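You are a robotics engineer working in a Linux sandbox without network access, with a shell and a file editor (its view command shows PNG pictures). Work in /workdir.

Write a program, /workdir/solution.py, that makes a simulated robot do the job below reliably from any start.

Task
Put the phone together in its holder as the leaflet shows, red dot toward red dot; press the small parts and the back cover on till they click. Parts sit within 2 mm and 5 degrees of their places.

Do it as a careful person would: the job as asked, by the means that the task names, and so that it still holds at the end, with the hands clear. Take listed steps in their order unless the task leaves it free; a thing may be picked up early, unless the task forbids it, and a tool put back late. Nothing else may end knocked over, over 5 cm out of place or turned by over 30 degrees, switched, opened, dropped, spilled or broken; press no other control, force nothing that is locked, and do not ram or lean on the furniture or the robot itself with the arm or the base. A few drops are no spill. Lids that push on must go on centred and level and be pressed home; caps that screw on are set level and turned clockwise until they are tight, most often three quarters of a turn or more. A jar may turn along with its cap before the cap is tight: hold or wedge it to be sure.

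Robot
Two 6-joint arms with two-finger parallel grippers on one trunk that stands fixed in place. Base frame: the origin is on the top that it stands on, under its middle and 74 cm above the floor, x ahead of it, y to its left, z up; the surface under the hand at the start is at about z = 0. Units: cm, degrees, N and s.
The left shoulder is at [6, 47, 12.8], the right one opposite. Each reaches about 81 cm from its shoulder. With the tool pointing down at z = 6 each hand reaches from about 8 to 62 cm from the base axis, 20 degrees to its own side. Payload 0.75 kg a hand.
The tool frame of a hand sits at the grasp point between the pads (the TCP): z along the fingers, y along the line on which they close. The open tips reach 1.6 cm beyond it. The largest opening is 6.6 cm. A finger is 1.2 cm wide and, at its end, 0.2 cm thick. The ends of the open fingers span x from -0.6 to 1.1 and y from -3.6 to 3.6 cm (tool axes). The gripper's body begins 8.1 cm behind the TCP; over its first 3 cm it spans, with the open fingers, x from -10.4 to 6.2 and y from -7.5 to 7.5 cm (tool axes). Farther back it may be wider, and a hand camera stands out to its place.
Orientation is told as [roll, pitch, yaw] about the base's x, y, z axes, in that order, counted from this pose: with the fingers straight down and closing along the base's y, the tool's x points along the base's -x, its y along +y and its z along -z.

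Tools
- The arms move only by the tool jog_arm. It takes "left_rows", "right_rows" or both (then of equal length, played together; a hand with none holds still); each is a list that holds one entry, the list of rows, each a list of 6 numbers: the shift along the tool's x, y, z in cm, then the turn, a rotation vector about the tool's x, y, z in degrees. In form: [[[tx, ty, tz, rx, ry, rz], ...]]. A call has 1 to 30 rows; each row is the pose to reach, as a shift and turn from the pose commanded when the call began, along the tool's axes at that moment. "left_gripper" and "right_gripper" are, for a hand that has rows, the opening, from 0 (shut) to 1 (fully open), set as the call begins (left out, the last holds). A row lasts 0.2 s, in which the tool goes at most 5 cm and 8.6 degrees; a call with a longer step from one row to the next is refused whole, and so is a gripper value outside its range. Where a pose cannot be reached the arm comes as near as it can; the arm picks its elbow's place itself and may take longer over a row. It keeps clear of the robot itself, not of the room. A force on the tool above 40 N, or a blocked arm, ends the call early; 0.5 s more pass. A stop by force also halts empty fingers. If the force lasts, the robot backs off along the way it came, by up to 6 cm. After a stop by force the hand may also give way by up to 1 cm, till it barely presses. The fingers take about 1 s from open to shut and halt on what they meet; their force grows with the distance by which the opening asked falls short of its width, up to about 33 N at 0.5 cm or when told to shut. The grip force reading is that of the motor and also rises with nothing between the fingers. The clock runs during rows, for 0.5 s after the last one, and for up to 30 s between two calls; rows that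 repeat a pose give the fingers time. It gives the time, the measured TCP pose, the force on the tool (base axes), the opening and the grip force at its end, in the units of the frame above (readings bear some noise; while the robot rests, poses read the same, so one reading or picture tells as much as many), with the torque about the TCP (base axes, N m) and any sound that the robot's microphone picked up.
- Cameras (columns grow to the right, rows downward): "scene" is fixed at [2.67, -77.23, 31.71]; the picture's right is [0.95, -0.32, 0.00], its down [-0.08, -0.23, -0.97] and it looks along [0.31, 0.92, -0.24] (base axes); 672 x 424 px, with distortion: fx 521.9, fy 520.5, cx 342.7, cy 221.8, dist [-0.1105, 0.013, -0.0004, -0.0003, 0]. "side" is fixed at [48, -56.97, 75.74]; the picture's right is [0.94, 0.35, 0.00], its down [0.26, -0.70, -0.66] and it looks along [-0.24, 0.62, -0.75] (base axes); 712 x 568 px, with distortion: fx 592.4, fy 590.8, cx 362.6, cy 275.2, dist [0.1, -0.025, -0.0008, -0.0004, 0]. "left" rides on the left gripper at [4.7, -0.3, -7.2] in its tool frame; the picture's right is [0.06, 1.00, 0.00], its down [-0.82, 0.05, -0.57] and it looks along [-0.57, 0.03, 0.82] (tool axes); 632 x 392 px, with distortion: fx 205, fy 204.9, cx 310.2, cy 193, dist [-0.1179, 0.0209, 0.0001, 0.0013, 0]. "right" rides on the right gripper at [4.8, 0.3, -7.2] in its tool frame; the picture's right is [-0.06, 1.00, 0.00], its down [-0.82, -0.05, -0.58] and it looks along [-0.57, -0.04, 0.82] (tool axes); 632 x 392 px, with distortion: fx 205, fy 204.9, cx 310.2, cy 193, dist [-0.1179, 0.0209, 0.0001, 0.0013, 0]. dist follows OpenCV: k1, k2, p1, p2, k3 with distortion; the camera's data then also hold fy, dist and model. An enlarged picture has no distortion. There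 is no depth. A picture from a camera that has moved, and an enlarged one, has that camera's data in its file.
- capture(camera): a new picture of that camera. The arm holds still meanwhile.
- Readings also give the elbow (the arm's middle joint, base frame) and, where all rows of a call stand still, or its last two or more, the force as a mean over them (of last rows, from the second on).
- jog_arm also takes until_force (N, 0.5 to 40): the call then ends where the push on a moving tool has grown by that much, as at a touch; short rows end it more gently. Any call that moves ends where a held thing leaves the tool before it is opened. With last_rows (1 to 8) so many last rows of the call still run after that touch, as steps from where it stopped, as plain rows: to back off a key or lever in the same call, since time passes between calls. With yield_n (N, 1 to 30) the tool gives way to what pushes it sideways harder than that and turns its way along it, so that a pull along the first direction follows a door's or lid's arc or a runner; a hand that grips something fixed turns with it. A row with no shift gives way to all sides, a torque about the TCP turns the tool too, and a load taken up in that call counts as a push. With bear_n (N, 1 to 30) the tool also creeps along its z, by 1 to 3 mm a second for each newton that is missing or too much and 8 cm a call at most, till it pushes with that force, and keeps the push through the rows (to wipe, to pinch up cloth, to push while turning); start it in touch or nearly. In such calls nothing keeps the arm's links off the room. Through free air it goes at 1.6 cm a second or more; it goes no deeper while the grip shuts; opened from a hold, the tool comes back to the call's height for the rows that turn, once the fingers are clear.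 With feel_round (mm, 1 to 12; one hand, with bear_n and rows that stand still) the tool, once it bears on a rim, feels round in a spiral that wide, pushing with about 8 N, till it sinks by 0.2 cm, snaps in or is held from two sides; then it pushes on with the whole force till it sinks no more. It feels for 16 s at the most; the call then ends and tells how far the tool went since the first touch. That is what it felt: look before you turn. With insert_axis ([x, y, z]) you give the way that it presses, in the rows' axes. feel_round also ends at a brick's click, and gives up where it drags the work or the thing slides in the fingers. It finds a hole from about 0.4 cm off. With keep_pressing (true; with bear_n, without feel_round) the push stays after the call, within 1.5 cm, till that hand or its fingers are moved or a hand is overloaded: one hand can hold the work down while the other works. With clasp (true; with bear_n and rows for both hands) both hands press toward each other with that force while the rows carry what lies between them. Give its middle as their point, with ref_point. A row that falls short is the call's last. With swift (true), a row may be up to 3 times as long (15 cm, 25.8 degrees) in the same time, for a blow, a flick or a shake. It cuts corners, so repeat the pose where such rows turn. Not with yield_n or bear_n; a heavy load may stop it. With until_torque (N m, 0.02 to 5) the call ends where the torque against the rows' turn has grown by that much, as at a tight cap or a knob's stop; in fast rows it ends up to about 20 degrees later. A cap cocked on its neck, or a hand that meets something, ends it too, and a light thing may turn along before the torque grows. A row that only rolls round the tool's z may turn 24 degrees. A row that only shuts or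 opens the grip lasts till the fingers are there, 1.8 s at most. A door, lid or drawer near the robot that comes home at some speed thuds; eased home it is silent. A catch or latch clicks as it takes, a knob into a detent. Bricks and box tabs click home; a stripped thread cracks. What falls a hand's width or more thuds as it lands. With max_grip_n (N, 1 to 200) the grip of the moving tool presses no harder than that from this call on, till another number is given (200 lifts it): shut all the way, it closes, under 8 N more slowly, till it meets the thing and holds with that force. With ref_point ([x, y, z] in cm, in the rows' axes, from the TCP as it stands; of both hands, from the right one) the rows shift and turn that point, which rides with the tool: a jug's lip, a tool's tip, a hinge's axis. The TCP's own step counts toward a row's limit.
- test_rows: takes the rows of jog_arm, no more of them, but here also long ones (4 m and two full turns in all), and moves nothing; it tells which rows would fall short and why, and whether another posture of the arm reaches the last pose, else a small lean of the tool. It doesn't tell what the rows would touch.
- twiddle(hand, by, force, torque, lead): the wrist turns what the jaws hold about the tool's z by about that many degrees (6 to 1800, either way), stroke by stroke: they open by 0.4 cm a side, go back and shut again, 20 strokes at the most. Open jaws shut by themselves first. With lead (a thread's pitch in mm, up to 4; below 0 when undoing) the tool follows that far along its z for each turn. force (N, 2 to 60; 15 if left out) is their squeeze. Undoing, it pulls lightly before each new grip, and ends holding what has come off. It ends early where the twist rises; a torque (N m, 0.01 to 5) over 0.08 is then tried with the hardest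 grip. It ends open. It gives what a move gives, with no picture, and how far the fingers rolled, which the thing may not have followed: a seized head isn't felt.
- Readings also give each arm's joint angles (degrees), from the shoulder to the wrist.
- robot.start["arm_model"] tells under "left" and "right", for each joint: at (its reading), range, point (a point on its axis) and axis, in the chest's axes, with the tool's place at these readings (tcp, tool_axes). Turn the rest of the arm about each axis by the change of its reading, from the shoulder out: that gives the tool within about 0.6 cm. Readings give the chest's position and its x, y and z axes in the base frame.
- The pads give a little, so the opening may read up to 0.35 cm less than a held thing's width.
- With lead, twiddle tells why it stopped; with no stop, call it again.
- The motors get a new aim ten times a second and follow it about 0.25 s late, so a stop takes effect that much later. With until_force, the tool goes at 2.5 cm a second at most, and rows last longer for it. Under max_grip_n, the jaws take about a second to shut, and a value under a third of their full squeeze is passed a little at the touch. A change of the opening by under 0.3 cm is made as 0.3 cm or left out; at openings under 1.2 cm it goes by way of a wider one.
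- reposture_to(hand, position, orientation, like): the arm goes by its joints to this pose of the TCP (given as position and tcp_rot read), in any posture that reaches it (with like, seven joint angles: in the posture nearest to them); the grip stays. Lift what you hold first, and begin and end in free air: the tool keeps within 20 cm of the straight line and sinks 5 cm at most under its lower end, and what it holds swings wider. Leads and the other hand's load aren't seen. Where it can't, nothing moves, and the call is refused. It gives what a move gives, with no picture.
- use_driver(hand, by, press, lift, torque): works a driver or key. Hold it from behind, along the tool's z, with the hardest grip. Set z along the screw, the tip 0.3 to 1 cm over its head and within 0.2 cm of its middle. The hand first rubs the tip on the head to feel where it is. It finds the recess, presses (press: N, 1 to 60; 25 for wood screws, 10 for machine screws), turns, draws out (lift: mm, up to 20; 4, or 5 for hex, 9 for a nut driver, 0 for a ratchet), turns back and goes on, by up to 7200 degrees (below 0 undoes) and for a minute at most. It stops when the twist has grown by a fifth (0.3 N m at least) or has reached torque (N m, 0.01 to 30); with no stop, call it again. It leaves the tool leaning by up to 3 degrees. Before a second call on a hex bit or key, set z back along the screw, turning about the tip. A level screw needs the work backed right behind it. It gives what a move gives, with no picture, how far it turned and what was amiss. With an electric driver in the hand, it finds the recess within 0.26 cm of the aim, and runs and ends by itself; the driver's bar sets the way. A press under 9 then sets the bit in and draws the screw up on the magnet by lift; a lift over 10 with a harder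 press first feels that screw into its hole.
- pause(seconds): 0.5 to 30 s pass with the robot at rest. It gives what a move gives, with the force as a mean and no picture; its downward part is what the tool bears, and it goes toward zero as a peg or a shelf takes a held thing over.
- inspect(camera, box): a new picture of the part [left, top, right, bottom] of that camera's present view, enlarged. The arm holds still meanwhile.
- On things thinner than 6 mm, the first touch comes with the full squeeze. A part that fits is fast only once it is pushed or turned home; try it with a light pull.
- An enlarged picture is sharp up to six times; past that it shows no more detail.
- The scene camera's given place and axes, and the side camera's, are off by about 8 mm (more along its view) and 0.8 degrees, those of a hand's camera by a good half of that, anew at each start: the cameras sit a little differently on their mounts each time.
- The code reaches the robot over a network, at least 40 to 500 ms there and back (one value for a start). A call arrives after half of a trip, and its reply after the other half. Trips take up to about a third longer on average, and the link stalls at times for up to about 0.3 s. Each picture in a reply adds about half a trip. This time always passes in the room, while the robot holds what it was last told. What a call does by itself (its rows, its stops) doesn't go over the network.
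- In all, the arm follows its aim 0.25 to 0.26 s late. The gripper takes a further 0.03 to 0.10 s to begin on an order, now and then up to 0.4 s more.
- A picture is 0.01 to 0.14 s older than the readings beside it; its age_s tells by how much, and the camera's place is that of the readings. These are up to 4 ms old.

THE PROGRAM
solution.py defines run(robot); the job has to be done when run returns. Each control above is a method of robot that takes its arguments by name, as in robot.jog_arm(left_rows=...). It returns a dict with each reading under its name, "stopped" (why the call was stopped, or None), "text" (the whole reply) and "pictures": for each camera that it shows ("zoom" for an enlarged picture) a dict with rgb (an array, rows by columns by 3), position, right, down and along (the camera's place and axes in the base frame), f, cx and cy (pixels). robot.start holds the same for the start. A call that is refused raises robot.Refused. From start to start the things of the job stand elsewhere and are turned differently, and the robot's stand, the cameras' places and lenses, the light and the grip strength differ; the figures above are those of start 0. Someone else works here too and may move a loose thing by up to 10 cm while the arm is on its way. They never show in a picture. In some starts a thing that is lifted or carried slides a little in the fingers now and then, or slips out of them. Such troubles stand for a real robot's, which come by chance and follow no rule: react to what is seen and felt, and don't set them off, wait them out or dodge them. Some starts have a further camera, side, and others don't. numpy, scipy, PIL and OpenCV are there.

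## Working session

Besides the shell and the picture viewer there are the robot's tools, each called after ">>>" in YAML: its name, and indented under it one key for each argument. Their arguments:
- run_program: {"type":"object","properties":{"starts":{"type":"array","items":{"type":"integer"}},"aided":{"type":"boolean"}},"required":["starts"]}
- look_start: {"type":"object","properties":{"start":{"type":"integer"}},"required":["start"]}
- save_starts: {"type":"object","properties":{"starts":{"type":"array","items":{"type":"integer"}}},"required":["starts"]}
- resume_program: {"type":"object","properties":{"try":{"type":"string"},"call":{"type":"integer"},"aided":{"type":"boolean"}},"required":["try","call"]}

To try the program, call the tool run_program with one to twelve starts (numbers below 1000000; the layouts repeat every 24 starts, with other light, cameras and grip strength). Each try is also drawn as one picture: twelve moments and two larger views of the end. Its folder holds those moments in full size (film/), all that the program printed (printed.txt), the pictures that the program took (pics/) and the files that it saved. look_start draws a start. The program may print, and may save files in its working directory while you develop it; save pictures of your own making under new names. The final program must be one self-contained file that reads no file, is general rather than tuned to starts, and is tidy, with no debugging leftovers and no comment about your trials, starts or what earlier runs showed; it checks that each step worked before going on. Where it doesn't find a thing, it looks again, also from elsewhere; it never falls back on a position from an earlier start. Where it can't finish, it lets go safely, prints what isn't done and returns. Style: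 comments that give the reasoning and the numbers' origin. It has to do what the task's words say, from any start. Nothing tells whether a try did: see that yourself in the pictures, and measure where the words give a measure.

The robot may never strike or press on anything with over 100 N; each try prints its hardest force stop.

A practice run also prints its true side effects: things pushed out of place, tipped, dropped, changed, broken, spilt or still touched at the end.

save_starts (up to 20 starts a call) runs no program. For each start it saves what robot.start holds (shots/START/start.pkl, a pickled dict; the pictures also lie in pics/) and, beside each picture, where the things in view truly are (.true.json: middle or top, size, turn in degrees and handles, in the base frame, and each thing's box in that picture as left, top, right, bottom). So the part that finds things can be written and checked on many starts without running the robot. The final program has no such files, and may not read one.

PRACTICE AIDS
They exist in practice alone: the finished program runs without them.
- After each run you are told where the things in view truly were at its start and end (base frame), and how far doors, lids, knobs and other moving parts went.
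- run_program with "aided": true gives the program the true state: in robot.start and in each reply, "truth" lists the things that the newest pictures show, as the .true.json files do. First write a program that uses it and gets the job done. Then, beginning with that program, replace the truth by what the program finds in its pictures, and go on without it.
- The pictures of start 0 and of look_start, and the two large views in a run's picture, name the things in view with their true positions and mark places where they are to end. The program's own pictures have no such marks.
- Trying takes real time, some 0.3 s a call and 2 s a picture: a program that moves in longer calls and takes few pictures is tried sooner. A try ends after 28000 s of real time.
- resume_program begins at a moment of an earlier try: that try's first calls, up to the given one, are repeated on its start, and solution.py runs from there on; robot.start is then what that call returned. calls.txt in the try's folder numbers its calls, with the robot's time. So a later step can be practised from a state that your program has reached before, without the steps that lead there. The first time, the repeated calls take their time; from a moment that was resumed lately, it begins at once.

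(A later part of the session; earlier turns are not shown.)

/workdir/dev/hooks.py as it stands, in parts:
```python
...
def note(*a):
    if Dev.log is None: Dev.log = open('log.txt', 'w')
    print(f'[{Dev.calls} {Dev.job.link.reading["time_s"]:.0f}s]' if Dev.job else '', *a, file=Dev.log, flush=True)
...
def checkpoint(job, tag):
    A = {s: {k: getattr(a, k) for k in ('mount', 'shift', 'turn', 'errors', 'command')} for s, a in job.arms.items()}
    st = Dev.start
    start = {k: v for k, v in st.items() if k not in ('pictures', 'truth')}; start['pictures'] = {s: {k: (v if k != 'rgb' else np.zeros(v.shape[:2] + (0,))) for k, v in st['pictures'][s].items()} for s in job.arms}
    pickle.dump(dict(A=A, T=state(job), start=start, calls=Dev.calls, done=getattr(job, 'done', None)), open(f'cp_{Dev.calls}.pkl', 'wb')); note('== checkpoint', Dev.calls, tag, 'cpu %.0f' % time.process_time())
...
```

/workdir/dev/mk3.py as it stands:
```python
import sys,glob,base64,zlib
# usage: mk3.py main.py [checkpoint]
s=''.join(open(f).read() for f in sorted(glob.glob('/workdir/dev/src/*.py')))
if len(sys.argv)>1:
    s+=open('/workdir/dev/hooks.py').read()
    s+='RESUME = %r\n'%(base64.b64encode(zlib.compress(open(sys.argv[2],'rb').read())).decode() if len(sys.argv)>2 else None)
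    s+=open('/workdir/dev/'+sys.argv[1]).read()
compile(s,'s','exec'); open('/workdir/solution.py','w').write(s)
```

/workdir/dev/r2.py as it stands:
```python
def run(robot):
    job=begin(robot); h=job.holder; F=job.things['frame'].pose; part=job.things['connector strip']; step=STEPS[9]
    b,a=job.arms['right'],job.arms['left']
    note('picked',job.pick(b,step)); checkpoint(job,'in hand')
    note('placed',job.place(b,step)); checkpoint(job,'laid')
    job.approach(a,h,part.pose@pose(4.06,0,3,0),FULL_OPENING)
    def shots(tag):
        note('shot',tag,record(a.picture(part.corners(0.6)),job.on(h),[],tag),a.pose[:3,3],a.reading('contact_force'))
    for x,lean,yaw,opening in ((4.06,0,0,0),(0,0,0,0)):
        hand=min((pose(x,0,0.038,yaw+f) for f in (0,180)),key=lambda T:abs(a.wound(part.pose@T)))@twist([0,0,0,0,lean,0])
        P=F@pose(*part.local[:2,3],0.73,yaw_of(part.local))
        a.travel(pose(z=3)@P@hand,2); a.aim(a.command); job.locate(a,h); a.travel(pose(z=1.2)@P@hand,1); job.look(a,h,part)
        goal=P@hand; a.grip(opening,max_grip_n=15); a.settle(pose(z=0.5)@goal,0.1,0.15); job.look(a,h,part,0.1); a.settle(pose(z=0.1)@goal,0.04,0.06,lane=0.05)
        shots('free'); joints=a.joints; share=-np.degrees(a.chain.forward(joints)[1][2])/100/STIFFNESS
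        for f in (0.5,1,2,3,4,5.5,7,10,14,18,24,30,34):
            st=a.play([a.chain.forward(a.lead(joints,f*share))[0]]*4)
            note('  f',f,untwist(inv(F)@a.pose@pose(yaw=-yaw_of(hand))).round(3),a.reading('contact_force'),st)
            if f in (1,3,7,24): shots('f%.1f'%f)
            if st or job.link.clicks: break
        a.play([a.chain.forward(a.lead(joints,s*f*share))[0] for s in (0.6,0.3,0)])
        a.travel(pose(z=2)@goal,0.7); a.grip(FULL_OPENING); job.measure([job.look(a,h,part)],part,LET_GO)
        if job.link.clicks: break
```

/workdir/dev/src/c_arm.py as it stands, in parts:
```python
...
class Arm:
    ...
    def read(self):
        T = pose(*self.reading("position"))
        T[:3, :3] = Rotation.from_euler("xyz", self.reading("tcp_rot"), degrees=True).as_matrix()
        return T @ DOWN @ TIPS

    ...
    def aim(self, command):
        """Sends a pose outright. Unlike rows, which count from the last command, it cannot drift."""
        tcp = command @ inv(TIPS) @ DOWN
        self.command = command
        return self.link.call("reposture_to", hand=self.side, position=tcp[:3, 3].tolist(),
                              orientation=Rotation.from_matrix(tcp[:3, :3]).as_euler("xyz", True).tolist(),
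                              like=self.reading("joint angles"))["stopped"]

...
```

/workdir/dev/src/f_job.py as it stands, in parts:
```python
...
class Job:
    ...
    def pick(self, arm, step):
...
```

>>> run_program:
  starts: [0,1,2,3,4,5]

```text
start 0: the program ran to its end; ended at 217 s after 125 calls; force stops 0; side effects: sp battery is still touched; picture: runs/082_start0/film.png
truly, at the start (base frame, cm): phone frame middle [28.1, 29.3, 1.8], turned -79.0 degrees; main board middle [36.6, 37.7, 1.5], turned -79.0 degrees; charging board middle [33.8, -10.2, 1.6], turned -84.0 degrees; phone battery middle [25.6, -30.5, 1.6], turned -84.0 degrees; large camera middle [38.1, 30.3, 1.6], turned -79.0 degrees; small camera middle [39.1, 24.8, 1.6], turned -79.0 degrees; loudspeaker middle [32.0, -15.8, 1.6], turned -84.0 degrees; vibration motor middle [36.8, -15.3, 1.6], turned -84.0 degrees; board shield middle [37.8, -25.9, 1.4], turned -84.0 degrees; connector strip middle [33.0, -26.3, 1.3], turned -84.0 degrees; back cover middle [24.2, -16.8, 1.5], turned -84.0 degrees; blue parts board middle [30.3, -21.4, 0.7], turned -84.0 degrees; blue parts board middle [33.2, 30.4, 0.7], turned -79.0 degrees; leaflet middle [62.0, 4.0, 13.3], turned -87.0 degrees
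truly, at the end (base frame, cm): phone frame middle [28.1, 29.3, 1.8], turned -79.0 degrees; main board middle [36.6, 37.7, 1.5], turned -79.0 degrees; charging board middle [33.8, -10.2, 1.6], turned -84.0 degrees; phone battery middle [27.3, -42.2, 22.5], turned 179.0 degrees; large camera middle [38.1, 30.3, 1.6], turned -79.0 degrees; small camera middle [39.1, 24.8, 1.6], turned -79.0 degrees; loudspeaker middle [32.0, -15.8, 1.6], turned -84.0 degrees; vibration motor middle [36.8, -15.3, 1.6], turned -84.0 degrees; board shield middle [37.8, -25.9, 1.4], turned -84.0 degrees; connector strip middle [33.0, -26.3, 1.3], turned -84.0 degrees; back cover middle [24.2, -16.8, 1.5], turned -84.0 degrees; blue parts board middle [33.2, 30.4, 0.7], turned -79.0 degrees; blue parts board middle [30.3, -21.4, 0.7], turned -84.0 degrees

start 1: the program ran to its end; ended at 301 s after 178 calls; force stops 0; side effects: sp main is still touched; sp battery is still touched; picture: runs/082_start1/film.png
truly, at the start (base frame, cm): phone frame middle [19.6, 24.6, 1.8], turned -57.0 degrees; main board middle [24.4, 35.6, 1.5], turned -57.0 degrees; charging board middle [40.3, -18.6, 1.6], turned -101.0 degrees; phone battery middle [26.7, -35.9, 1.6], turned -101.0 degrees; large camera middle [28.6, 29.2, 1.6], turned -57.0 degrees; small camera middle [31.6, 24.5, 1.6], turned -57.0 degrees; loudspeaker middle [36.9, -23.5, 1.6], turned -101.0 degrees; vibration motor middle [41.7, -24.4, 1.6], turned -101.0 degrees; board shield middle [39.7, -34.8, 1.4], turned -101.0 degrees; connector strip middle [35.0, -33.9, 1.3], turned -101.0 degrees; back cover middle [29.2, -22.3, 1.5], turned -101.0 degrees; blue parts board middle [24.0, 27.4, 0.7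], turned -57.0 degrees; blue parts board middle [33.8, -28.4, 0.7], turned -101.0 degrees; leaflet middle [61.9, -7.0, 13.3], turned -86.0 degrees
truly, at the end (base frame, cm): phone frame middle [19.6, 24.6, 1.8], turned -57.0 degrees; main board middle [27.9, 41.8, 22.3], turned -2.0 degrees; charging board middle [40.3, -18.6, 1.6], turned -101.0 degrees; phone battery middle [27.3, -41.5, 23.2], turned -180.0 degrees; large camera middle [28.6, 29.2, 1.6], turned -57.0 degrees; small camera middle [31.6, 24.5, 1.6], turned -57.0 degrees; loudspeaker middle [36.9, -23.5, 1.6], turned -101.0 degrees; vibration motor middle [41.7, -24.4, 1.6], turned -101.0 degrees; board shield middle [39.7, -34.8, 1.4], turned -101.0 degrees; connector strip middle [35.0, -33.9, 1.3], turned -101.0 degrees; back cover middle [29.2, -22.3, 1.5], turned -101.0 degrees; blue parts board middle [33.8, -28.4, 0.7], turned -101.0 degrees; blue parts board middle [24.0, 27.4, 0.7], turned -57.0 degrees

start 2: the program ran to its end; ended at 200 s after 132 calls; force stops 0; side effects: none; picture: runs/082_start2/film.png
truly, at the start (base frame, cm): phone frame middle [26.2, 28.5, 1.8], turned -114.0 degrees; main board middle [38.0, 30.5, 1.5], turned -114.0 degrees; charging board middle [33.2, -15.9, 1.6], turned -115.0 degrees; phone battery middle [15.8, -29.3, 1.6], turned -115.0 degrees; large camera middle [35.0, 23.6, 1.6], turned -114.0 degrees; small camera middle [32.7, 18.4, 1.6], turned -114.0 degrees; loudspeaker middle [28.8, -19.8, 1.6], turned -115.0 degrees; vibration motor middle [33.1, -21.9, 1.6], turned -115.0 degrees; board shield middle [28.7, -31.5, 1.4], turned -115.0 degrees; connector strip middle [24.3, -29.5, 1.3], turned -115.0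 degrees; back cover middle [21.6, -16.8, 1.5], turned -115.0 degrees; blue parts board middle [24.5, -23.8, 0.7], turned -115.0 degrees; leaflet middle [58.3, 12.4, 13.3], turned -95.0 degrees; blue parts board middle [31.0, 26.4, 0.7], turned -114.0 degrees
truly, at the end (base frame, cm): phone frame middle [26.2, 28.5, 1.8], turned -114.0 degrees; main board middle [32.9, 20.2, 1.5], turned -86.0 degrees; charging board middle [33.2, -15.9, 1.6], turned -115.0 degrees; phone battery middle [21.4, -21.0, 1.8], turned -115.0 degrees; large camera middle [35.0, 23.6, 1.6], turned -114.0 degrees; small camera middle [32.0, 18.6, 1.6], turned -127.0 degrees; loudspeaker middle [28.8, -19.8, 1.6], turned -115.0 degrees; vibration motor middle [33.1, -21.8, 1.6], turned -115.0 degrees; board shield middle [28.7, -31.5, 1.4], turned -115.0 degrees; connector strip middle [24.3, -29.5, 1.3], turned -115.0 degrees; back cover middle [21.6, -16.8, 1.5], turned -115.0 degrees; blue parts board middle [31.0, 26.4, 0.7], turned -114.0 degrees; blue parts board middle [24.5, -23.8, 0.7], turned -115.0 degrees; leaflet middle [58.3, 12.4, 13.3], turned -95.0 degrees

start 3: the program ran to its end; ended at 162 s after 107 calls; force stops 0; side effects: none; picture: runs/082_start3/film.png
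truly, at the start (base frame, cm): phone frame middle [28.8, 25.7, 1.8], turned -73.0 degrees; main board middle [36.4, 34.9, 1.5], turned -73.0 degrees; charging board middle [41.7, -21.5, 1.6], turned -99.0 degrees; phone battery middle [28.8, -39.2, 1.6], turned -99.0 degrees; large camera middle [38.6, 27.7, 1.6], turned -73.0 degrees; small camera middle [40.3, 22.3, 1.6], turned -73.0 degrees; loudspeaker middle [38.6, -26.5, 1.6], turned -99.0 degrees; vibration motor middle [43.3, -27.2, 1.6], turned -99.0 degrees; board shield middle [41.7, -37.7, 1.4], turned -99.0 degrees; connector strip middle [37.0, -37.0, 1.3], turned -99.0 degrees; back cover middle [30.8, -25.5, 1.5], turned -99.0 degrees; leaflet middle [59.8, -0.5, 13.3], turned -91.0 degrees; blue parts board middle [35.6, -31.5, 0.7], turned -99.0 degrees; blue parts board middle [33.7, 27.2, 0.7], turned -73.0 degrees
truly, at the end (base frame, cm): phone frame middle [28.8, 25.7, 1.8], turned -73.0 degrees; main board middle [29.4, 15.1, 0.6], turned -74.0 degrees; charging board middle [41.7, -21.5, 1.6], turned -99.0 degrees; phone battery middle [28.7, -36.5, 1.5], turned -98.0 degrees; large camera middle [38.6, 27.7, 1.6], turned -73.0 degrees; small camera middle [40.3, 22.3, 1.6], turned -73.0 degrees; loudspeaker middle [38.5, -26.5, 1.6], turned -99.0 degrees; vibration motor middle [43.3, -27.2, 1.6], turned -99.0 degrees; board shield middle [41.7, -37.7, 1.4], turned -99.0 degrees; connector strip middle [37.0, -37.0, 1.3], turned -99.0 degrees; back cover middle [30.8, -25.5, 1.5], turned -99.0 degrees; blue parts board middle [35.6, -31.5, 0.7], turned -99.0 degrees; blue parts board middle [33.7, 27.2, 0.7], turned -73.0 degrees

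start 4: the program ran to its end; ended at 245 s after 153 calls; force stops 0; side effects: sp battery is still touched; picture: runs/082_start4/film.png
truly, at the start (base frame, cm): phone frame middle [18.9, 24.5, 1.8], turned -72.0 degrees; main board middle [26.4, 33.8, 1.5], turned -72.0 degrees; charging board middle [34.7, -18.6, 1.6], turned -102.0 degrees; phone battery middle [20.8, -35.6, 1.6], turned -102.0 degrees; large camera middle [28.7, 26.6, 1.6], turned -72.0 degrees; small camera middle [30.4, 21.3, 1.6], turned -72.0 degrees; loudspeaker middle [31.3, -23.4, 1.6], turned -102.0 degrees; vibration motor middle [36.0, -24.4, 1.6], turned -102.0 degrees; board shield middle [33.8, -34.8, 1.4], turned -102.0 degrees; connector strip middle [29.1, -33.8, 1.3], turned -102.0 degrees; back cover middle [23.6, -22.1, 1.5], turned -102.0 degrees; blue parts board middle [28.0, -28.3, 0.7], turned -102.0 degrees; leaflet middle [57.8, -11.7, 13.3], turned -100.0 degrees; blue parts board middle [23.8, 26.1, 0.7], turned -72.0 degrees
truly, at the end (base frame, cm): phone frame middle [18.9, 24.5, 1.8], turned -72.0 degrees; main board middle [25.5, 33.2, 1.5], turned -72.0 degrees; charging board middle [34.7, -18.6, 1.6], turned -102.0 degrees; phone battery middle [27.7, -41.8, 22.4], turned -176.0 degrees; large camera middle [28.7, 26.6, 1.6], turned -72.0 degrees; small camera middle [30.4, 21.3, 1.6], turned -72.0 degrees; loudspeaker middle [31.3, -23.4, 1.6], turned -102.0 degrees; vibration motor middle [36.0, -24.4, 1.6], turned -102.0 degrees; board shield middle [33.8, -34.8, 1.4], turned -102.0 degrees; connector strip middle [29.1, -33.8, 1.3], turned -102.0 degrees; back cover middle [23.6, -22.1, 1.5], turned -102.0 degrees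; blue parts board middle [28.0, -28.3, 0.7], turned -102.0 degrees; blue parts board middle [23.8, 26.1, 0.7], turned -72.0 degrees; leaflet middle [57.8, -11.7, 13.3], turned -100.0 degrees

start 5: the program ran to its end; ended at 384 s after 194 calls; force stops 0; side effects: sp main is still touched; sp battery is still touched; picture: runs/082_start5/film.png
truly, at the start (base frame, cm): phone frame middle [22.7, 25.7, 1.8], turned -90.0 degrees; main board middle [32.6, 32.3, 1.5], turned -90.0 degrees; charging board middle [24.7, -13.7, 1.6], turned -108.0 degrees; phone battery middle [8.9, -28.9, 1.6], turned -108.0 degrees; large camera middle [32.7, 24.7, 1.6], turned -90.0 degrees; small camera middle [32.7, 19.1, 1.6], turned -90.0 degrees; loudspeaker middle [20.7, -18.0, 1.6], turned -108.0 degrees; vibration motor middle [25.3, -19.5, 1.6], turned -108.0 degrees; board shield middle [22.0, -29.6, 1.4], turned -108.0 degrees; connector strip middle [17.4, -28.1, 1.3], turned -108.0 degrees; back cover middle [13.3, -15.8, 1.5], turned -108.0 degrees; blue parts board middle [27.9, 25.7, 0.7], turned -90.0 degrees; leaflet middle [52.9, -9.7, 13.3], turned -83.0 degrees; blue parts board middle [16.9, -22.5, 0.7], turned -108.0 degrees
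truly, at the end (base frame, cm): phone frame middle [22.7, 25.7, 1.8], turned -90.0 degrees; main board middle [27.9, 41.1, 22.2], turned -3.0 degrees; charging board middle [24.7, -13.7, 1.6], turned -108.0 degrees; phone battery middle [27.3, -41.8, 22.8], turned 175.0 degrees; large camera middle [32.7, 24.7, 1.6], turned -90.0 degrees; small camera middle [32.7, 19.2, 1.6], turned -90.0 degrees; loudspeaker middle [20.7, -18.0, 1.6], turned -108.0 degrees; vibration motor middle [25.3, -19.5, 1.6], turned -108.0 degrees; board shield middle [22.0, -29.6, 1.4], turned -108.0 degrees; connector strip middle [17.4, -28.1, 1.3], turned -108.0 degrees; back cover middle [13.3, -15.8, 1.5], turned -108.0 degrees; blue parts board middle [27.9, 25.7, 0.7], turned -90.0 degrees; blue parts board middle [16.9, -22.5, 0.7], turned -108.0 degrees; leaflet middle [52.9, -9.7, 13.3], turned -83.0 degrees
```

```bash
cd /workdir/runs; for s in 0 1 2 3 4 5; do echo "== $s"; grep -h " M " 082_start$s/log.txt | sed -e 's/; the commanded.*//' -e 's/the .* arm was stopped: //' | awk '{ if ($4=="trip") { gsub(/[\[\]]/," "); printf "%s:%s(%s %s %s %s) ", $5,$6,$9,$11,$13,$14 } else print "\n" $0 }'; echo; done
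```

```text
== 0

[69 116s] M picked battery 1.0
0:1.00(0.01 -0.01 0.02 0.01) 1:1.00(0.01 0. 0.01 0.01) 2:1.00(0.01 0. -0.02 0.01) 3:1.00(0.01 0. -0.02 0.) 4:1.00(0.01 -0. -0.02 0.01) 5:1.00(0.01 0. -0. 0.01) 6:1.00(0.01 -0. -0.03 0.) 7:1.00(0.01 0. 0. 0.01) 8:1.00(0.01 0. -0.01 0.) 9:1.00(0.01 0. -0.02 0.01) 10:1.00(-0.01 -0.49 5.87 -0.11) 11:0.99(0.01 0. -0.01 0.) 
[123 212s] M board lost

== 1

[50 68s] M picked battery 1.0
0:1.00(0.01 -0. 0.08 -0.) 1:0.99(0.01 -0. -0.07 -0.) 2:1.00(0.01 0. 0.01 0.03) 3:1.00(0.01 -0. -0.02 -0.03) 4:1.00(0.01 0. -0.01 0.03) 5:1.00(0.01 0. -0.02 0.01) 6:1.00(0.01 -0. -0.03 -0.03) 7:1.00(0.01 0. -0.01 0.01) 8:1.00(0.01 -0. -0.01 0.01) 9:1.00(0.01 0. -0.02 0.02) 10:1.00(0.01 -0. -0.01 -0.01) 11:0.99(0.01 -0. -0.02 0.03) 
[128 204s] M picked main board 0.8683651804670913
0:0.81(-0.01 0. 0.08 -0.01) 1:0.83(-0.01 0. 0.06 -0.02) 2:0.80(-0.01 0. 0. 0.) 3:0.80(-0.01 0. -0.04 -0.01) 4:0.78(-0.01 0. 0.1 -0.01) 5:0.84(-0.01 0. 0.03 0.) 6:0.83(-0.01 0. 0.04 -0.02) 7:0.80(-0.01 0. 0.01 -0.01) 8:0.82(-0.01 -0. 0.02 0.) 9:0.82(-0.01 0. 0.02 -0.01) 10:0.81(-0.01 0. 0.02 -0.) 11:0.84(-0.01 0. 0.02 -0.01) 
== 2

[56 71s] M picked battery 1.0
0:1.00(0.01 -0. 0.07 0.01) 1:0.99(0.01 0. -0.01 -0.02) 2:0.99(0.01 0. -0.02 0.01) 3:0.99(0.01 0. -0. 0.) 4:0.96(-0. -0.53 2.01 -0.03) 
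[79 108s] M stopped in row 7 (right hand): the held thing left the tool

[115 170s] M picked main board 0.6439232409381663
0:0.68(-0.02 0.02 0.5 0.3) 1:0.67(-0.01 0. 0.01 0.) 2:0.68(-0. -0. -0.02 0.01) 
[129 195s] M stopped in row 7 (left hand): the held thing left the tool

== 3

[55 74s] M picked battery 1.0

[58 83s] M stopped in row 11 (right hand): the held thing left the tool

[93 137s] M picked main board 0.7940552016985138
0:0.81(-0.02 0.02 0.19 -0.13) 1:0.80(-0.01 0. -0.01 -0.) 
[104 157s] M stopped in row 4 (left hand): the held thing left the tool

== 4

[62 88s] M picked battery 1.0
0:1.00(0.01 -0. -0.03 -0.06) 1:1.00(0.01 0. -0.02 0.01) 2:1.00(0.01 -0.29 0.46 0.03) 3:1.00(0.01 -0.27 0.64 -0.01) 4:1.00(0.01 0. -0.02 -0.01) 5:1.00(0.01 0. -0.02 0.01) 6:1.00(0.01 0. -0.01 0.) 7:1.00(0.01 0. -0.05 -0.) 8:0.99(0.01 0. -0.02 0.01) 9:1.00(0.01 0. -0.02 -0.) 10:1.00(0.01 0. -0.03 -0.01) 11:1.00(0.01 -0.25 1.3 -0.04) 
[143 226s] M picked main board 0.6652452025586354
0:0.72(-0.01 -0. 0.04 0.01) 
[150 241s] M stopped in row 11 (left hand): the held thing left the tool

== 5

[58 98s] M picked battery 1.0
0:1.00(0.01 -0.01 0.04 0.02) 1:1.00(0.01 0. -0.04 -0.01) 2:1.00(0.01 0. -0.02 -0.01) 3:1.00(0.01 0. 0.01 0.01) 4:1.00(0.01 0. -0.06 -0.) 5:1.00(0.01 0. -0.02 -0.) 6:1.00(0.01 0. -0.02 -0.) 7:1.00(0.01 0. -0.03 0.01) 8:1.00(0.01 0. -0.01 -0.) 9:0.99(0.01 0. -0.03 -0.01) 10:1.00(0.01 0. -0.03 0.01) 11:1.00(0.01 0. -0.01 -0.01) 
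[144 282s] M picked main board 0.6475583864118896
0:0.69(-0.01 0. -0.06 0.05) 1:0.65(-0.01 -0. 0.04 0.01) 2:0.69(-0.01 0. 0. -0.01) 3:0.68(-0.01 -0. 0.01 0.) 4:0.67(-0.01 -0. 0. -0.) 5:0.67(-0.01 0. 0.02 -0.) 6:0.65(-0.01 0. 0.02 -0.01) 7:0.68(-0.01 -0. 0.02 0.) 8:0.67(-0.01 0. 0.01 -0.01) 9:0.66(-0.01 -0. 0.03 -0.01) 10:0.66(-0.01 0. 0.03 -0.) 11:0.67(-0.01 -0. -0.02 0.) 
```

```bash
cd /workdir/dev; python3 - <<'E'
s=open('r2.py').read()
s=s.replace("    note('picked',job.pick(b,step)); checkpoint(job,'in hand')\n","    b.aim(b.read)\n")
open('r2.py','w').write(s)
E
python3 mk3.py r2.py ../runs/078_start0/cp_240.pkl
```

```text
(no output)
```

>>> resume_program:
  try: "080_start0"
  call: 243

```text
start 0: the program ran to its end; ended at 643 s after 187 calls; force stops 0; side effects: none; picture: runs/083_start0/film.png
truly, at the start (base frame, cm): phone frame middle [28.1, 29.3, 1.8], turned -79.0 degrees; main board middle [36.6, 37.7, 1.5], turned -79.0 degrees; charging board middle [33.8, -10.2, 1.6], turned -84.0 degrees; phone battery middle [25.6, -30.5, 1.6], turned -84.0 degrees; large camera middle [38.1, 30.3, 1.6], turned -79.0 degrees; small camera middle [39.1, 24.8, 1.6], turned -79.0 degrees; loudspeaker middle [32.0, -15.8, 1.6], turned -84.0 degrees; vibration motor middle [36.8, -15.3, 1.6], turned -84.0 degrees; board shield middle [37.8, -25.9, 1.4], turned -84.0 degrees; connector strip middle [33.0, -26.3, 1.3], turned -84.0 degrees; back cover middle [24.2, -16.8, 1.5], turned -84.0 degrees; blue parts board middle [30.3, -21.4, 0.7], turned -84.0 degrees; blue parts board middle [33.2, 30.4, 0.7], turned -79.0 degrees; leaflet middle [62.0, 4.0, 13.3], turned -87.0 degrees
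truly, at the end (base frame, cm): phone frame middle [28.9, 8.5, 2.4], turned -90.0 degrees; main board middle [28.9, 4.0, 2.4], turned -90.0 degrees; charging board middle [33.8, -10.3, 1.6], turned -85.0 degrees; phone battery middle [25.4, -30.5, 1.6], turned -85.0 degrees; large camera middle [38.1, 30.3, 1.6], turned -79.0 degrees; small camera middle [39.1, 24.8, 1.6], turned -79.0 degrees; loudspeaker middle [31.9, -15.9, 1.6], turned -85.0 degrees; vibration motor middle [36.6, -15.4, 1.6], turned -85.0 degrees; board shield middle [37.6, -26.0, 1.4], turned -85.0 degrees; connector strip middle [29.1, 9.7, 2.7], turned -91.0 degrees; back cover middle [24.1, -16.8, 1.5], turned -85.0 degrees; blue parts board middle [33.2, 30.4, 0.7], turned -79.0 degrees; blue parts board middle [30.2, -21.4, 0.7], turned -85.0 degrees; leaflet middle [62.0, 4.0, 13.3], turned -87.0 degrees
```

```bash
cd /workdir/runs; grep -hE "REPLY|  f |measure.*frame|checkp|shot" 083_start0/log.txt | grep -v "\['heard', 'pictures'\]" | cut -c1-150
```

```text
[327 502s]   measure connector strip in frame 13 share 1.00 off [ 0.02 -0.    0.02  0.14  0.32 -0.06] local [-1.08  0.29  0.76]
[327 502s] == checkpoint 327 laid cpu 1
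[352 546s] shot free 17 [29.34  5.82  2.89] [-1.6, 2.1, 0.2]
[353 548s]   f 0.5 [2.88 0.29 0.82 0.03 0.29 0.  ] [-0.4, -0.1, 1.3] None
[354 549s]   f 1 [ 2.9   0.3   0.81  0.03  0.19 -0.  ] [0.9, -0.4, 2.5] None
[356 550s] shot f1.0 18 [29.33  5.87  2.8 ] [0.7, -0.6, 2.7]
[357 552s]   f 2 [2.89 0.3  0.79 0.03 0.29 0.  ] [0.6, -1.3, 4.0] None
[358 554s]   f 3 [ 2.9   0.3   0.69  0.13  0.09 -0.01] [1.8, -3.0, 6.6] None
[360 555s] shot f3.0 19 [29.33  5.88  2.7 ] [2.0, -4.0, 6.7]
[361 557s]   f 4 [ 2.85  0.27  0.7   0.03  0.19 -0.  ] [0.5, -0.6, 4.5] None
[362 558s]   f 5.5 [ 2.85  0.27  0.7   0.03  0.19 -0.  ] [-0.8, 0.7, 4.8] None
[363 560s]   f 7 [ 2.86  0.27  0.69  0.03  0.19 -0.  ] [0.2, -0.4, 9.0] None
[365 561s] shot f7.0 20 [29.3   5.91  2.69] [0.1, 0.3, 8.9]
[366 563s]   f 10 [2.87 0.27 0.68 0.03 0.29 0.  ] [-1.4, 1.1, 10.6] None
[367 564s]   f 14 [ 2.86  0.27  0.67  0.03  0.39 -0.09] [-1.2, 1.9, 15.0] None
[368 566s]   f 18 [ 2.87  0.27  0.66 -0.07  0.49 -0.08] [-0.9, 1.9, 18.4] None
[369 567s]   f 24 [ 2.87  0.27  0.65  0.03  0.39 -0.09] [0.5, -1.1, 25.6] None
[371 569s] shot f24.0 21 [29.3   5.9   2.65] [0.0, -1.2, 25.0]
[372 570s]   f 30 [ 2.87  0.27  0.64  0.13  0.5  -0.18] [-2.2, 0.4, 31.1] None
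[373 572s]   f 34 [ 2.87  0.26  0.63  0.13  0.5  -0.18] [-1.4, -0.3, 33.9] None
[378 578s]   measure connector strip in frame 23 share 0.99 off [-0.06 -0.04  0.01  0.24  0.34 -1.54] local [-1.16  0.26  0.75]
[401 609s] shot free 27 [29.17  9.91  2.85] [-1.1, -0.3, -0.6]
[402 611s]   f 0.5 [-1.14  0.33  0.82  0.1   0.07 -1.63] [2.2, -1.3, 0.6] None
[403 613s]   f 1 [-1.17  0.31  0.79  0.11  0.17 -1.62] [0.7, -0.2, 0.7] None
[405 614s] shot f1.0 28 [29.18  9.95  2.79] [-0.1, 0.1, 0.8]
[406 616s]   f 2 [-1.17  0.31  0.72  0.1   0.07 -1.63] [1.2, -1.2, 4.4] None
[407 617s]   f 3 [-1.31  0.22  0.75 -0.09  0.47 -1.61] [-1.1, 1.7, 3.4] None
[409 619s] shot f3.0 29 [29.1  10.07  2.75] [-0.5, 1.2, 3.2]
[410 620s]   f 4 [-1.3   0.21  0.74 -0.09  0.47 -1.61] [0.2, 0.5, 4.6] None
[411 622s]   f 5.5 [-1.26  0.24  0.72  0.01  0.37 -1.61] [0.1, -0.3, 7.6] None
[412 624s]   f 7 [-1.25  0.24  0.72  0.01  0.37 -1.61] [-0.2, 0.0, 9.7] None
[414 625s] shot f7.0 30 [29.14 10.02  2.72] [-1.0, 0.2, 10.4]
[415 626s]   f 10 [-1.25  0.24  0.72  0.01  0.37 -1.61] [-1.1, 1.9, 11.2] None
[416 628s]   f 14 [-1.25  0.23  0.68  0.01  0.37 -1.61] [-0.3, 0.9, 16.1] None
[417 630s]   f 18 [-1.25  0.23  0.67  0.01  0.37 -1.61] [-1.4, 0.9, 19.3] None
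[418 631s]   f 24 [-1.24  0.24  0.64  0.11  0.37 -1.71] [-0.3, 0.4, 24.5] None
[420 632s] shot f24.0 31 [29.14 10.    2.64] [-0.5, -0.9, 26.3]
[421 634s]   f 30 [-1.24  0.26  0.63  0.11  0.37 -1.71] [-0.4, -1.0, 29.6] None
[422 636s]   f 34 [-1.21  0.24  0.64  0.1   0.38 -1.81] [-0.6, -0.2, 35.3] None
[427 642s]   measure connector strip in frame 33 share 0.98 off [-0.08 -0.07  0.03  0.25 -0.37 -0.9 ] local [-1.17  0.23  0.77]
```

```bash
cd /workdir/dev; wc -l src/*.py *.py; cat src/a_geom.py src/b_edges.py
```

```text
    55 src/a_geom.py
   243 src/b_edges.py
   350 src/c_arm.py
   122 src/d_models.py
    27 src/e_find.py
   242 src/f_job.py
     9 a10.py
    14 a11.py
    10 a12.py
     6 a13.py
     8 a14.py
     7 a15.py
    18 a16.py
     6 a17.py
    12 a18.py
     7 a19.py
    14 a2.py
    10 a20.py
     7 a3.py
     9 a3b.py
    22 a4.py
     9 a5.py
    14 a6.py
     9 a7.py
    17 a8.py
    15 a9.py
     9 an.py
    18 an2.py
    11 an3.py
    11 an4.py
    19 b1.py
    16 b2.py
    19 b3.py
   100 ba.py
    62 cal_f.py
   108 cal_m.py
    46 cal_tab.py
    27 e1.py
    13 e10.py
    32 e11.py
    14 e12.py
    37 e13.py
    17 e14.py
    16 e15.py
    34 e16.py
    33 e17.py
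    12 e18.py
    49 e19.py
    30 e2.py
    58 e20.py
    30 e3.py
    23 e4.py
    19 e5.py
    15 e6.py
    21 e7.py
    33 e8.py
    16 e9.py
    84 hooks.py
    11 k.py
    23 kin.py
    23 lib.py
    44 lib0.py
     9 m0.py
    11 m1.py
     8 mk3.py
    14 mont.py
     7 ov.py
    17 plot.py
    15 r1.py
    22 r2.py
    15 r3.py
    25 rect.py
     3 sum.py
    17 t1.py
    24 t2.py
    24 t3.py
     8 t4.py
    27 t5.py
    18 t6.py
     6 t7.py
     9 t8.py
     9 v1.py
     8 v2.py
     7 v3.py
     8 z.py
  2706 total
import copy
from dataclasses import dataclass

import cv2
import numpy as np
from scipy.spatial.transform import Rotation

inv = np.linalg.inv


# ---------------------------------------------------------------- poses (4 x 4, cm, degrees)

def pose(x=0.0, y=0.0, z=0.0, yaw=0.0):
    """A level pose."""
    return twist([x, y, z, 0, 0, yaw])


def twist(v):
    """The pose of a shift (cm) and a rotation vector (degrees)."""
    T = np.eye(4)
    T[:3, :3] = cv2.Rodrigues(np.radians(np.asarray(v[3:], float)))[0]
    T[:3, 3] = v[:3]
    return T


def untwist(T):
    return np.r_[T[:3, 3], Rotation.from_matrix(T[:3, :3]).as_rotvec(degrees=True)]


def frame_of(position, axes):
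    """A pose from a place and three axes, which the readings give rounded."""
    T = np.eye(4)
    T[:3, :3] = Rotation.from_matrix(np.array(axes, float).T).as_matrix()
    T[:3, 3] = position
    return T


def apply(T, points):
    return np.asarray(points, float) @ T[:3, :3].T + T[:3, 3]


def yaw_of(T):
    return np.degrees(np.arctan2(T[1, 0], T[0, 0]))


def tilt_of(T):
    return np.degrees(np.arccos(min(1.0, abs(T[2, 2]))))


def wrap(angle, period=360):
    return (angle + period / 2) % period - period / 2


# A hand with its fingers straight down and closing along y.
DOWN = np.diag([-1.0, 1.0, -1.0, 1.0])


# ---------------------------------------------------------------- edge models

# How the inside of an outline differs from its outside, as a direction in RGB. Only the sign along
# this direction is used, so the light's brightness and colour do not matter. ANY takes every step.
BLUE = np.array([-1.0, 0.0, 1.0]) / np.sqrt(2)
LIGHT = np.ones(3) / np.sqrt(3)
RED = np.array([2.0, -1.0, -1.0]) / np.sqrt(6)
GREEN = np.array([-1.0, 2.0, -1.0]) / np.sqrt(6)
WARM, DARK, ANY = -BLUE, -LIGHT, np.zeros(3)
GRAIN = 6.0  # grey levels: smaller steps are the camera's noise


def spread_over(length, step):
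    count = int(np.ceil(length / step - 0.05))
    return (np.arange(count) + 0.5) / max(count, 1)


class Outline:
    """A rectangle with round corners (a circle where they meet), as points on its edge.

    z is one height, or two for an upright side: the height of the edge that shows on the sides
    that face the camera, and on the others. That is (foot, top) for a block, (top, foot) for a pit.
    """

    def __init__(self, x, y, length, width, radius, z, contrast, step=0.1, corners=True):
        a, b = length / 2 - radius, width / 2 - radius
        spots, normals = [], []
        for k, (cx, cy, run) in enumerate([(a, b, b), (-a, b, a), (-a, -b, b), (a, -b, a)]):
            n = np.array([np.cos(k * np.pi / 2), np.sin(k * np.pi / 2)])
            for s in spread_over(2 * run, step):
                spots.append([cx, cy] + radius * n + 2 * run * s * np.array([n[1], -n[0]]))
                normals.append(n)
            for s in spread_over(radius * np.pi / 2 if corners else 0, step):
                n = np.array([np.cos((k + s) * np.pi / 2), np.sin((k + s) * np.pi / 2)])
                spots.append([cx, cy] + radius * n)
                normals.append(n)
        spots, count = np.array(spots) + [x, y], len(spots)
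        self.near, self.far = (np.c_[spots, np.full(count, height)] for height in np.resize(z, 2))
        self.along = np.cross([0, 0, 1.0], np.c_[normals, np.zeros(count)])
        self.contrast = np.tile(contrast, (count, 1))


class Edge:
    """A straight edge that, seen from above, has the thing on its left."""

    def __init__(self, start, end, contrast, step=0.1):
        run = np.subtract(end, start)
        self.near = self.far = start + np.outer(spread_over(np.linalg.norm(run), step), run)
        self.along = np.tile(run / np.linalg.norm(run), (len(self.far), 1))
        self.contrast = np.tile(contrast, (len(self.far), 1))


class Shape:
    """A rigid thing: its outlines, and boxes (x, y, length, width, foot, top) that hide others."""

    def __init__(self, outlines, boxes=()):
        self.near, self.far, self.along, self.contrast = (
            np.vstack([getattr(outline, name) for outline in outlines])
            for name in ("near", "far", "along", "contrast"))
        self.outward = np.cross(self.along, [0, 0, 1.0])
        self.half, self.top = np.abs(self.far[:, :2]).max(0), self.far[:, 2].max()
        boxes = np.reshape(boxes, (-1, 6))
        self.low = np.c_[boxes[:, :2] - boxes[:, 2:4] / 2, boxes[:, 4]]
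        self.high = np.c_[boxes[:, :2] + boxes[:, 2:4] / 2, boxes[:, 5]]

    def hides(self, eye, points, margin):
        """Which points lie behind a box, seen from eye; all in this shape's own frame."""
        ray = eye - points + 1e-9
        grow = np.outer(margin, [1, 1, 0]) - 0.015  # a box does not hide its own edges
        hidden = np.zeros(len(points), bool)
        for low, high in zip(self.low, self.high):
            t0, t1 = ((low - grow - points) / ray).T, ((high + grow - points) / ray).T
            enter, leave = np.maximum.reduce(np.minimum(t0, t1)), np.minimum.reduce(np.maximum(t0, t1))
            hidden |= (enter < leave) & (leave > 0) & (enter < 1)
        return hidden


class Thing:
    """A thing and where it is, counted from its base: another thing, an arm or the table (None).

    home is where it is expected, play how far it may be from there (3 in cm, 3 in degrees), local
    the newest measurement, and share how much of its outline that measurement found.
    """

    def __init__(self, name, shape, base=None, home=None, play=None):
        self.name, self.shape, self.share = name, shape, 0.0
        self.put(base, home, play)

    def put(self, base, home, play=None):
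        self.base, self.home, self.local, self.play = base, home, home, play

    @property
    def pose(self):
        return self.local if self.base is None else self.base.pose @ self.local

    @property
    def stack(self):
        """The thing and all that carries it, down to a board, the holder or an arm."""
        if isinstance(self.base, Thing):
            return [self, *self.base.stack]
        return [self] if self.base is None else [self, self.base]

    @property
    def site(self):
        return self.stack[-1]

    def corners(self, margin):
        return rectangle(self.pose, *self.shape.half + margin)


def rectangle(T, half_length, half_width):
    return apply(T, [[i * half_length, j * half_width, 0] for i in (1, -1) for j in (1, -1)])


# ---------------------------------------------------------------- pictures

class View:
    """An enlarged picture, which has no distortion, and the pose that its camera is taken to have."""

    def __init__(self, picture, camera):
        self.rgb = np.asarray(picture["rgb"])[..., :3].astype(np.float32)
        self.f, self.centre = picture["f"], np.array([picture["cx"], picture["cy"]])
        self.pose = camera
        self.size = np.array(self.rgb.shape[1::-1])
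        self.masked = np.zeros(self.rgb.shape[:2], np.uint8)

    def without(self, things):
        """This view with the outlines of these things masked."""
        view, cover = copy.copy(self), np.zeros_like(self.masked)
        for thing in things:
            shape = thing.shape
            pixels = self.project(apply(thing.pose, np.vstack([shape.near, shape.far, shape.far * [1, 1, 0]])))
            cv2.fillConvexPoly(cover, cv2.convexHull(np.clip(pixels, -9999, 9999).astype(np.int32)), 1)
        view.masked = self.masked | cv2.dilate(cover, np.ones((7, 7), np.uint8))
        return view

    def local(self, points):
        return (points - self.pose[:3, 3]) @ self.pose[:3, :3]

    def project(self, points):
        local = self.local(points)
        return self.centre + self.f * local[..., :2] / np.maximum(local[..., 2:], 0.1)

    def colours(self, pixels):
        pixels = pixels.astype(np.float32)
        return cv2.remap(self.rgb, pixels[..., 0], pixels[..., 1], cv2.INTER_LINEAR,
                         borderMode=cv2.BORDER_REPLICATE)

    def free(self, pixels):
        """Which pixels lie in the picture and not on the fingers."""
        inside = ((pixels > 3) & (pixels < self.size - 4)).all(-1)
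        u, v = np.moveaxis(np.where(inside[..., None], pixels, 0).round().astype(int), -1, 0)
        return inside & (self.masked[v, u] == 0)

    def edges(self, things, others=()):
        """The visible edge points of things: place, direction, contrast and the thing's index."""
        found, eye = [], self.pose[:3, 3]
        for index, thing in enumerate(things):
            shape, T = thing.shape, thing.pose
            facing = ((apply(inv(T), eye) - shape.far) * shape.outward).sum(1) > 0
            points = apply(T, np.where(facing[:, None], shape.near, shape.far))
            found.append((points, shape.along @ T[:3, :3].T, shape.contrast, np.full(len(points), index)))
        points, along, contrast, owner = (np.concatenate(column) for column in zip(*found))
        keep = self.free(self.project(points))
        for index, thing in enumerate([*things, *others]):
            back, margin = inv(thing.pose), 0.03 * (owner[keep] != index)
            keep[keep] = ~thing.shape.hides(apply(back, eye), apply(back, points[keep]), margin)
        return points[keep], along[keep], contrast[keep], owner[keep]

    def across(self, points, along):
        """The pixels of edge points and their outward normals in the picture."""
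        pixels = self.project(points)
        step = self.project(points + 0.01 * along) - pixels
        step /= np.linalg.norm(step, axis=1, keepdims=True) + 1e-12
        return pixels, np.c_[-step[:, 1], step[:, 0]]

    def steps(self, pixels, normals, contrast, reach):
        """Where within reach (pixels) along each normal the colour steps most, and how strongly."""
        if not len(pixels):
            return np.zeros(0), np.zeros(0)
        offsets = np.arange(-reach.max() - 2.5, reach.max() + 2.6, 0.5)
        line = pixels[:, None] + offsets[:, None] * normals[:, None]
        side = np.c_[normals[:, 1], -normals[:, 0]][:, None]
        profile = sum(self.colours(line + s * side) for s in (-1.2, 0, 1.2)) / 3
        fall = (profile[:, :-4] + profile[:, 1:-3] - profile[:, 3:-1] - profile[:, 4:]) / 2
        strength = np.where(contrast.any(1)[:, None], np.einsum("nkc,nc->nk", fall, contrast),
                            np.linalg.norm(fall, axis=2))
        offsets, middle, reach = offsets[3:-3], strength[:, 1:-1], reach[:, None]
        peak = (middle >= strength[:, :-2]) & (middle > strength[:, 2:]) & (np.abs(offsets) < reach + 1)
        worth = np.where(peak & self.free(line[:, 3:-3]), np.sqrt(np.maximum(middle, 0)), 0)
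        best = (worth * np.exp(-0.5 * (offsets / reach) ** 2)).argmax(1)
        row = np.arange(len(best))
        left, mid, right = (strength[row, best + i] for i in range(3))
        fine = 0.25 * (left - right) / np.minimum(left - 2 * mid + right, -1e-6)
        return offsets[best] + np.clip(fine, -0.5, 0.5), worth[row, best] ** 2

    def match(self, things, others, reach):
        """For each visible edge point: its place and owner, how far the picture's edge lies off it
        (cm, within reach), that edge's strength, how a shift of the point counts, and a pixel's size."""
        points, along, contrast, owner = self.edges(things, others)
        pixels, normals = self.across(points, along)
        local = self.local(points)
        pixel = np.maximum(local[:, 2], 2) / self.f
        offset, strength = self.steps(pixels, normals, contrast, np.clip(reach / pixel, 2, 40))
        pull = np.c_[normals, -(normals * local[:, :2]).sum(1) / local[:, 2]] @ self.pose[:3, :3].T
        return points, owner, offset * pixel, strength, pull, pixel


def fit(views, things, loose, reaches, others=()):
    """Moves the loose things so that the outlines of things fall on the edges in the views.

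    loose gives for each thing that may move its play and the frame, in its own, that this play
    counts in. others only hide. reaches holds the search widths in cm, coarse to fine. Returns
    the share of the visible edge points that were found in the end.
    """
    prior = np.diag(1 / np.square(np.concatenate([play for play, _ in loose.values()])))
    carries = np.array([[base in thing.stack for thing in things] for base in loose])
    for reach in reaches:
        matches = [view.match(things, others, reach) for view in views]
        points, owner, offset, strength, pull, pixel = (np.concatenate(column) for column in zip(*matches))
        slopes, so_far = [], []
        for carried, (thing, (_, pivot)) in zip(carries, loose.items()):
            T = thing.pose @ pivot
            turn = np.radians(np.cross(points - T[:3, 3], pull))
            slopes.append(np.c_[pull @ T[:3, :3], turn @ T[:3, :3]] * carried[owner, None])
            so_far.append(untwist(inv(thing.home @ pivot) @ thing.local @ pivot))
        J, so_far = np.hstack(slopes), np.concatenate(so_far)
        # An edge is good to a third of a pixel and the outlines to 0.1 mm. Some 16 neighbouring
        # points share such an error, so together they count for one.
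        scatter = np.hypot(pixel / 3, 0.01)
        trust = np.clip((strength - GRAIN) / (3 * GRAIN), 0, 1) / (16 * scatter ** 2 + (reach / 4) ** 2)
        change = np.zeros(len(prior))
        for width in reach * np.geomspace(1.5, 0.35, 5):
            weight = trust * np.maximum(0, 1 - ((offset - J @ change) / np.maximum(width, 3 * scatter)) ** 2) ** 2
            change = np.linalg.solve(J.T @ (weight[:, None] * J) + prior, J.T @ (weight * offset) - prior @ so_far)
        for move, (thing, (_, pivot)) in zip(change.reshape(-1, 6), loose.items()):
            thing.local = thing.local @ pivot @ twist(move) @ inv(pivot)
    found = (np.abs(offset - J @ change) < 2.5 * scatter) & (strength > GRAIN)
    for index, thing in enumerate(things):
        thing.share = found[owner == index].sum() / max(12, (owner == index).sum())
    return found.sum() / max(12, len(found))
```

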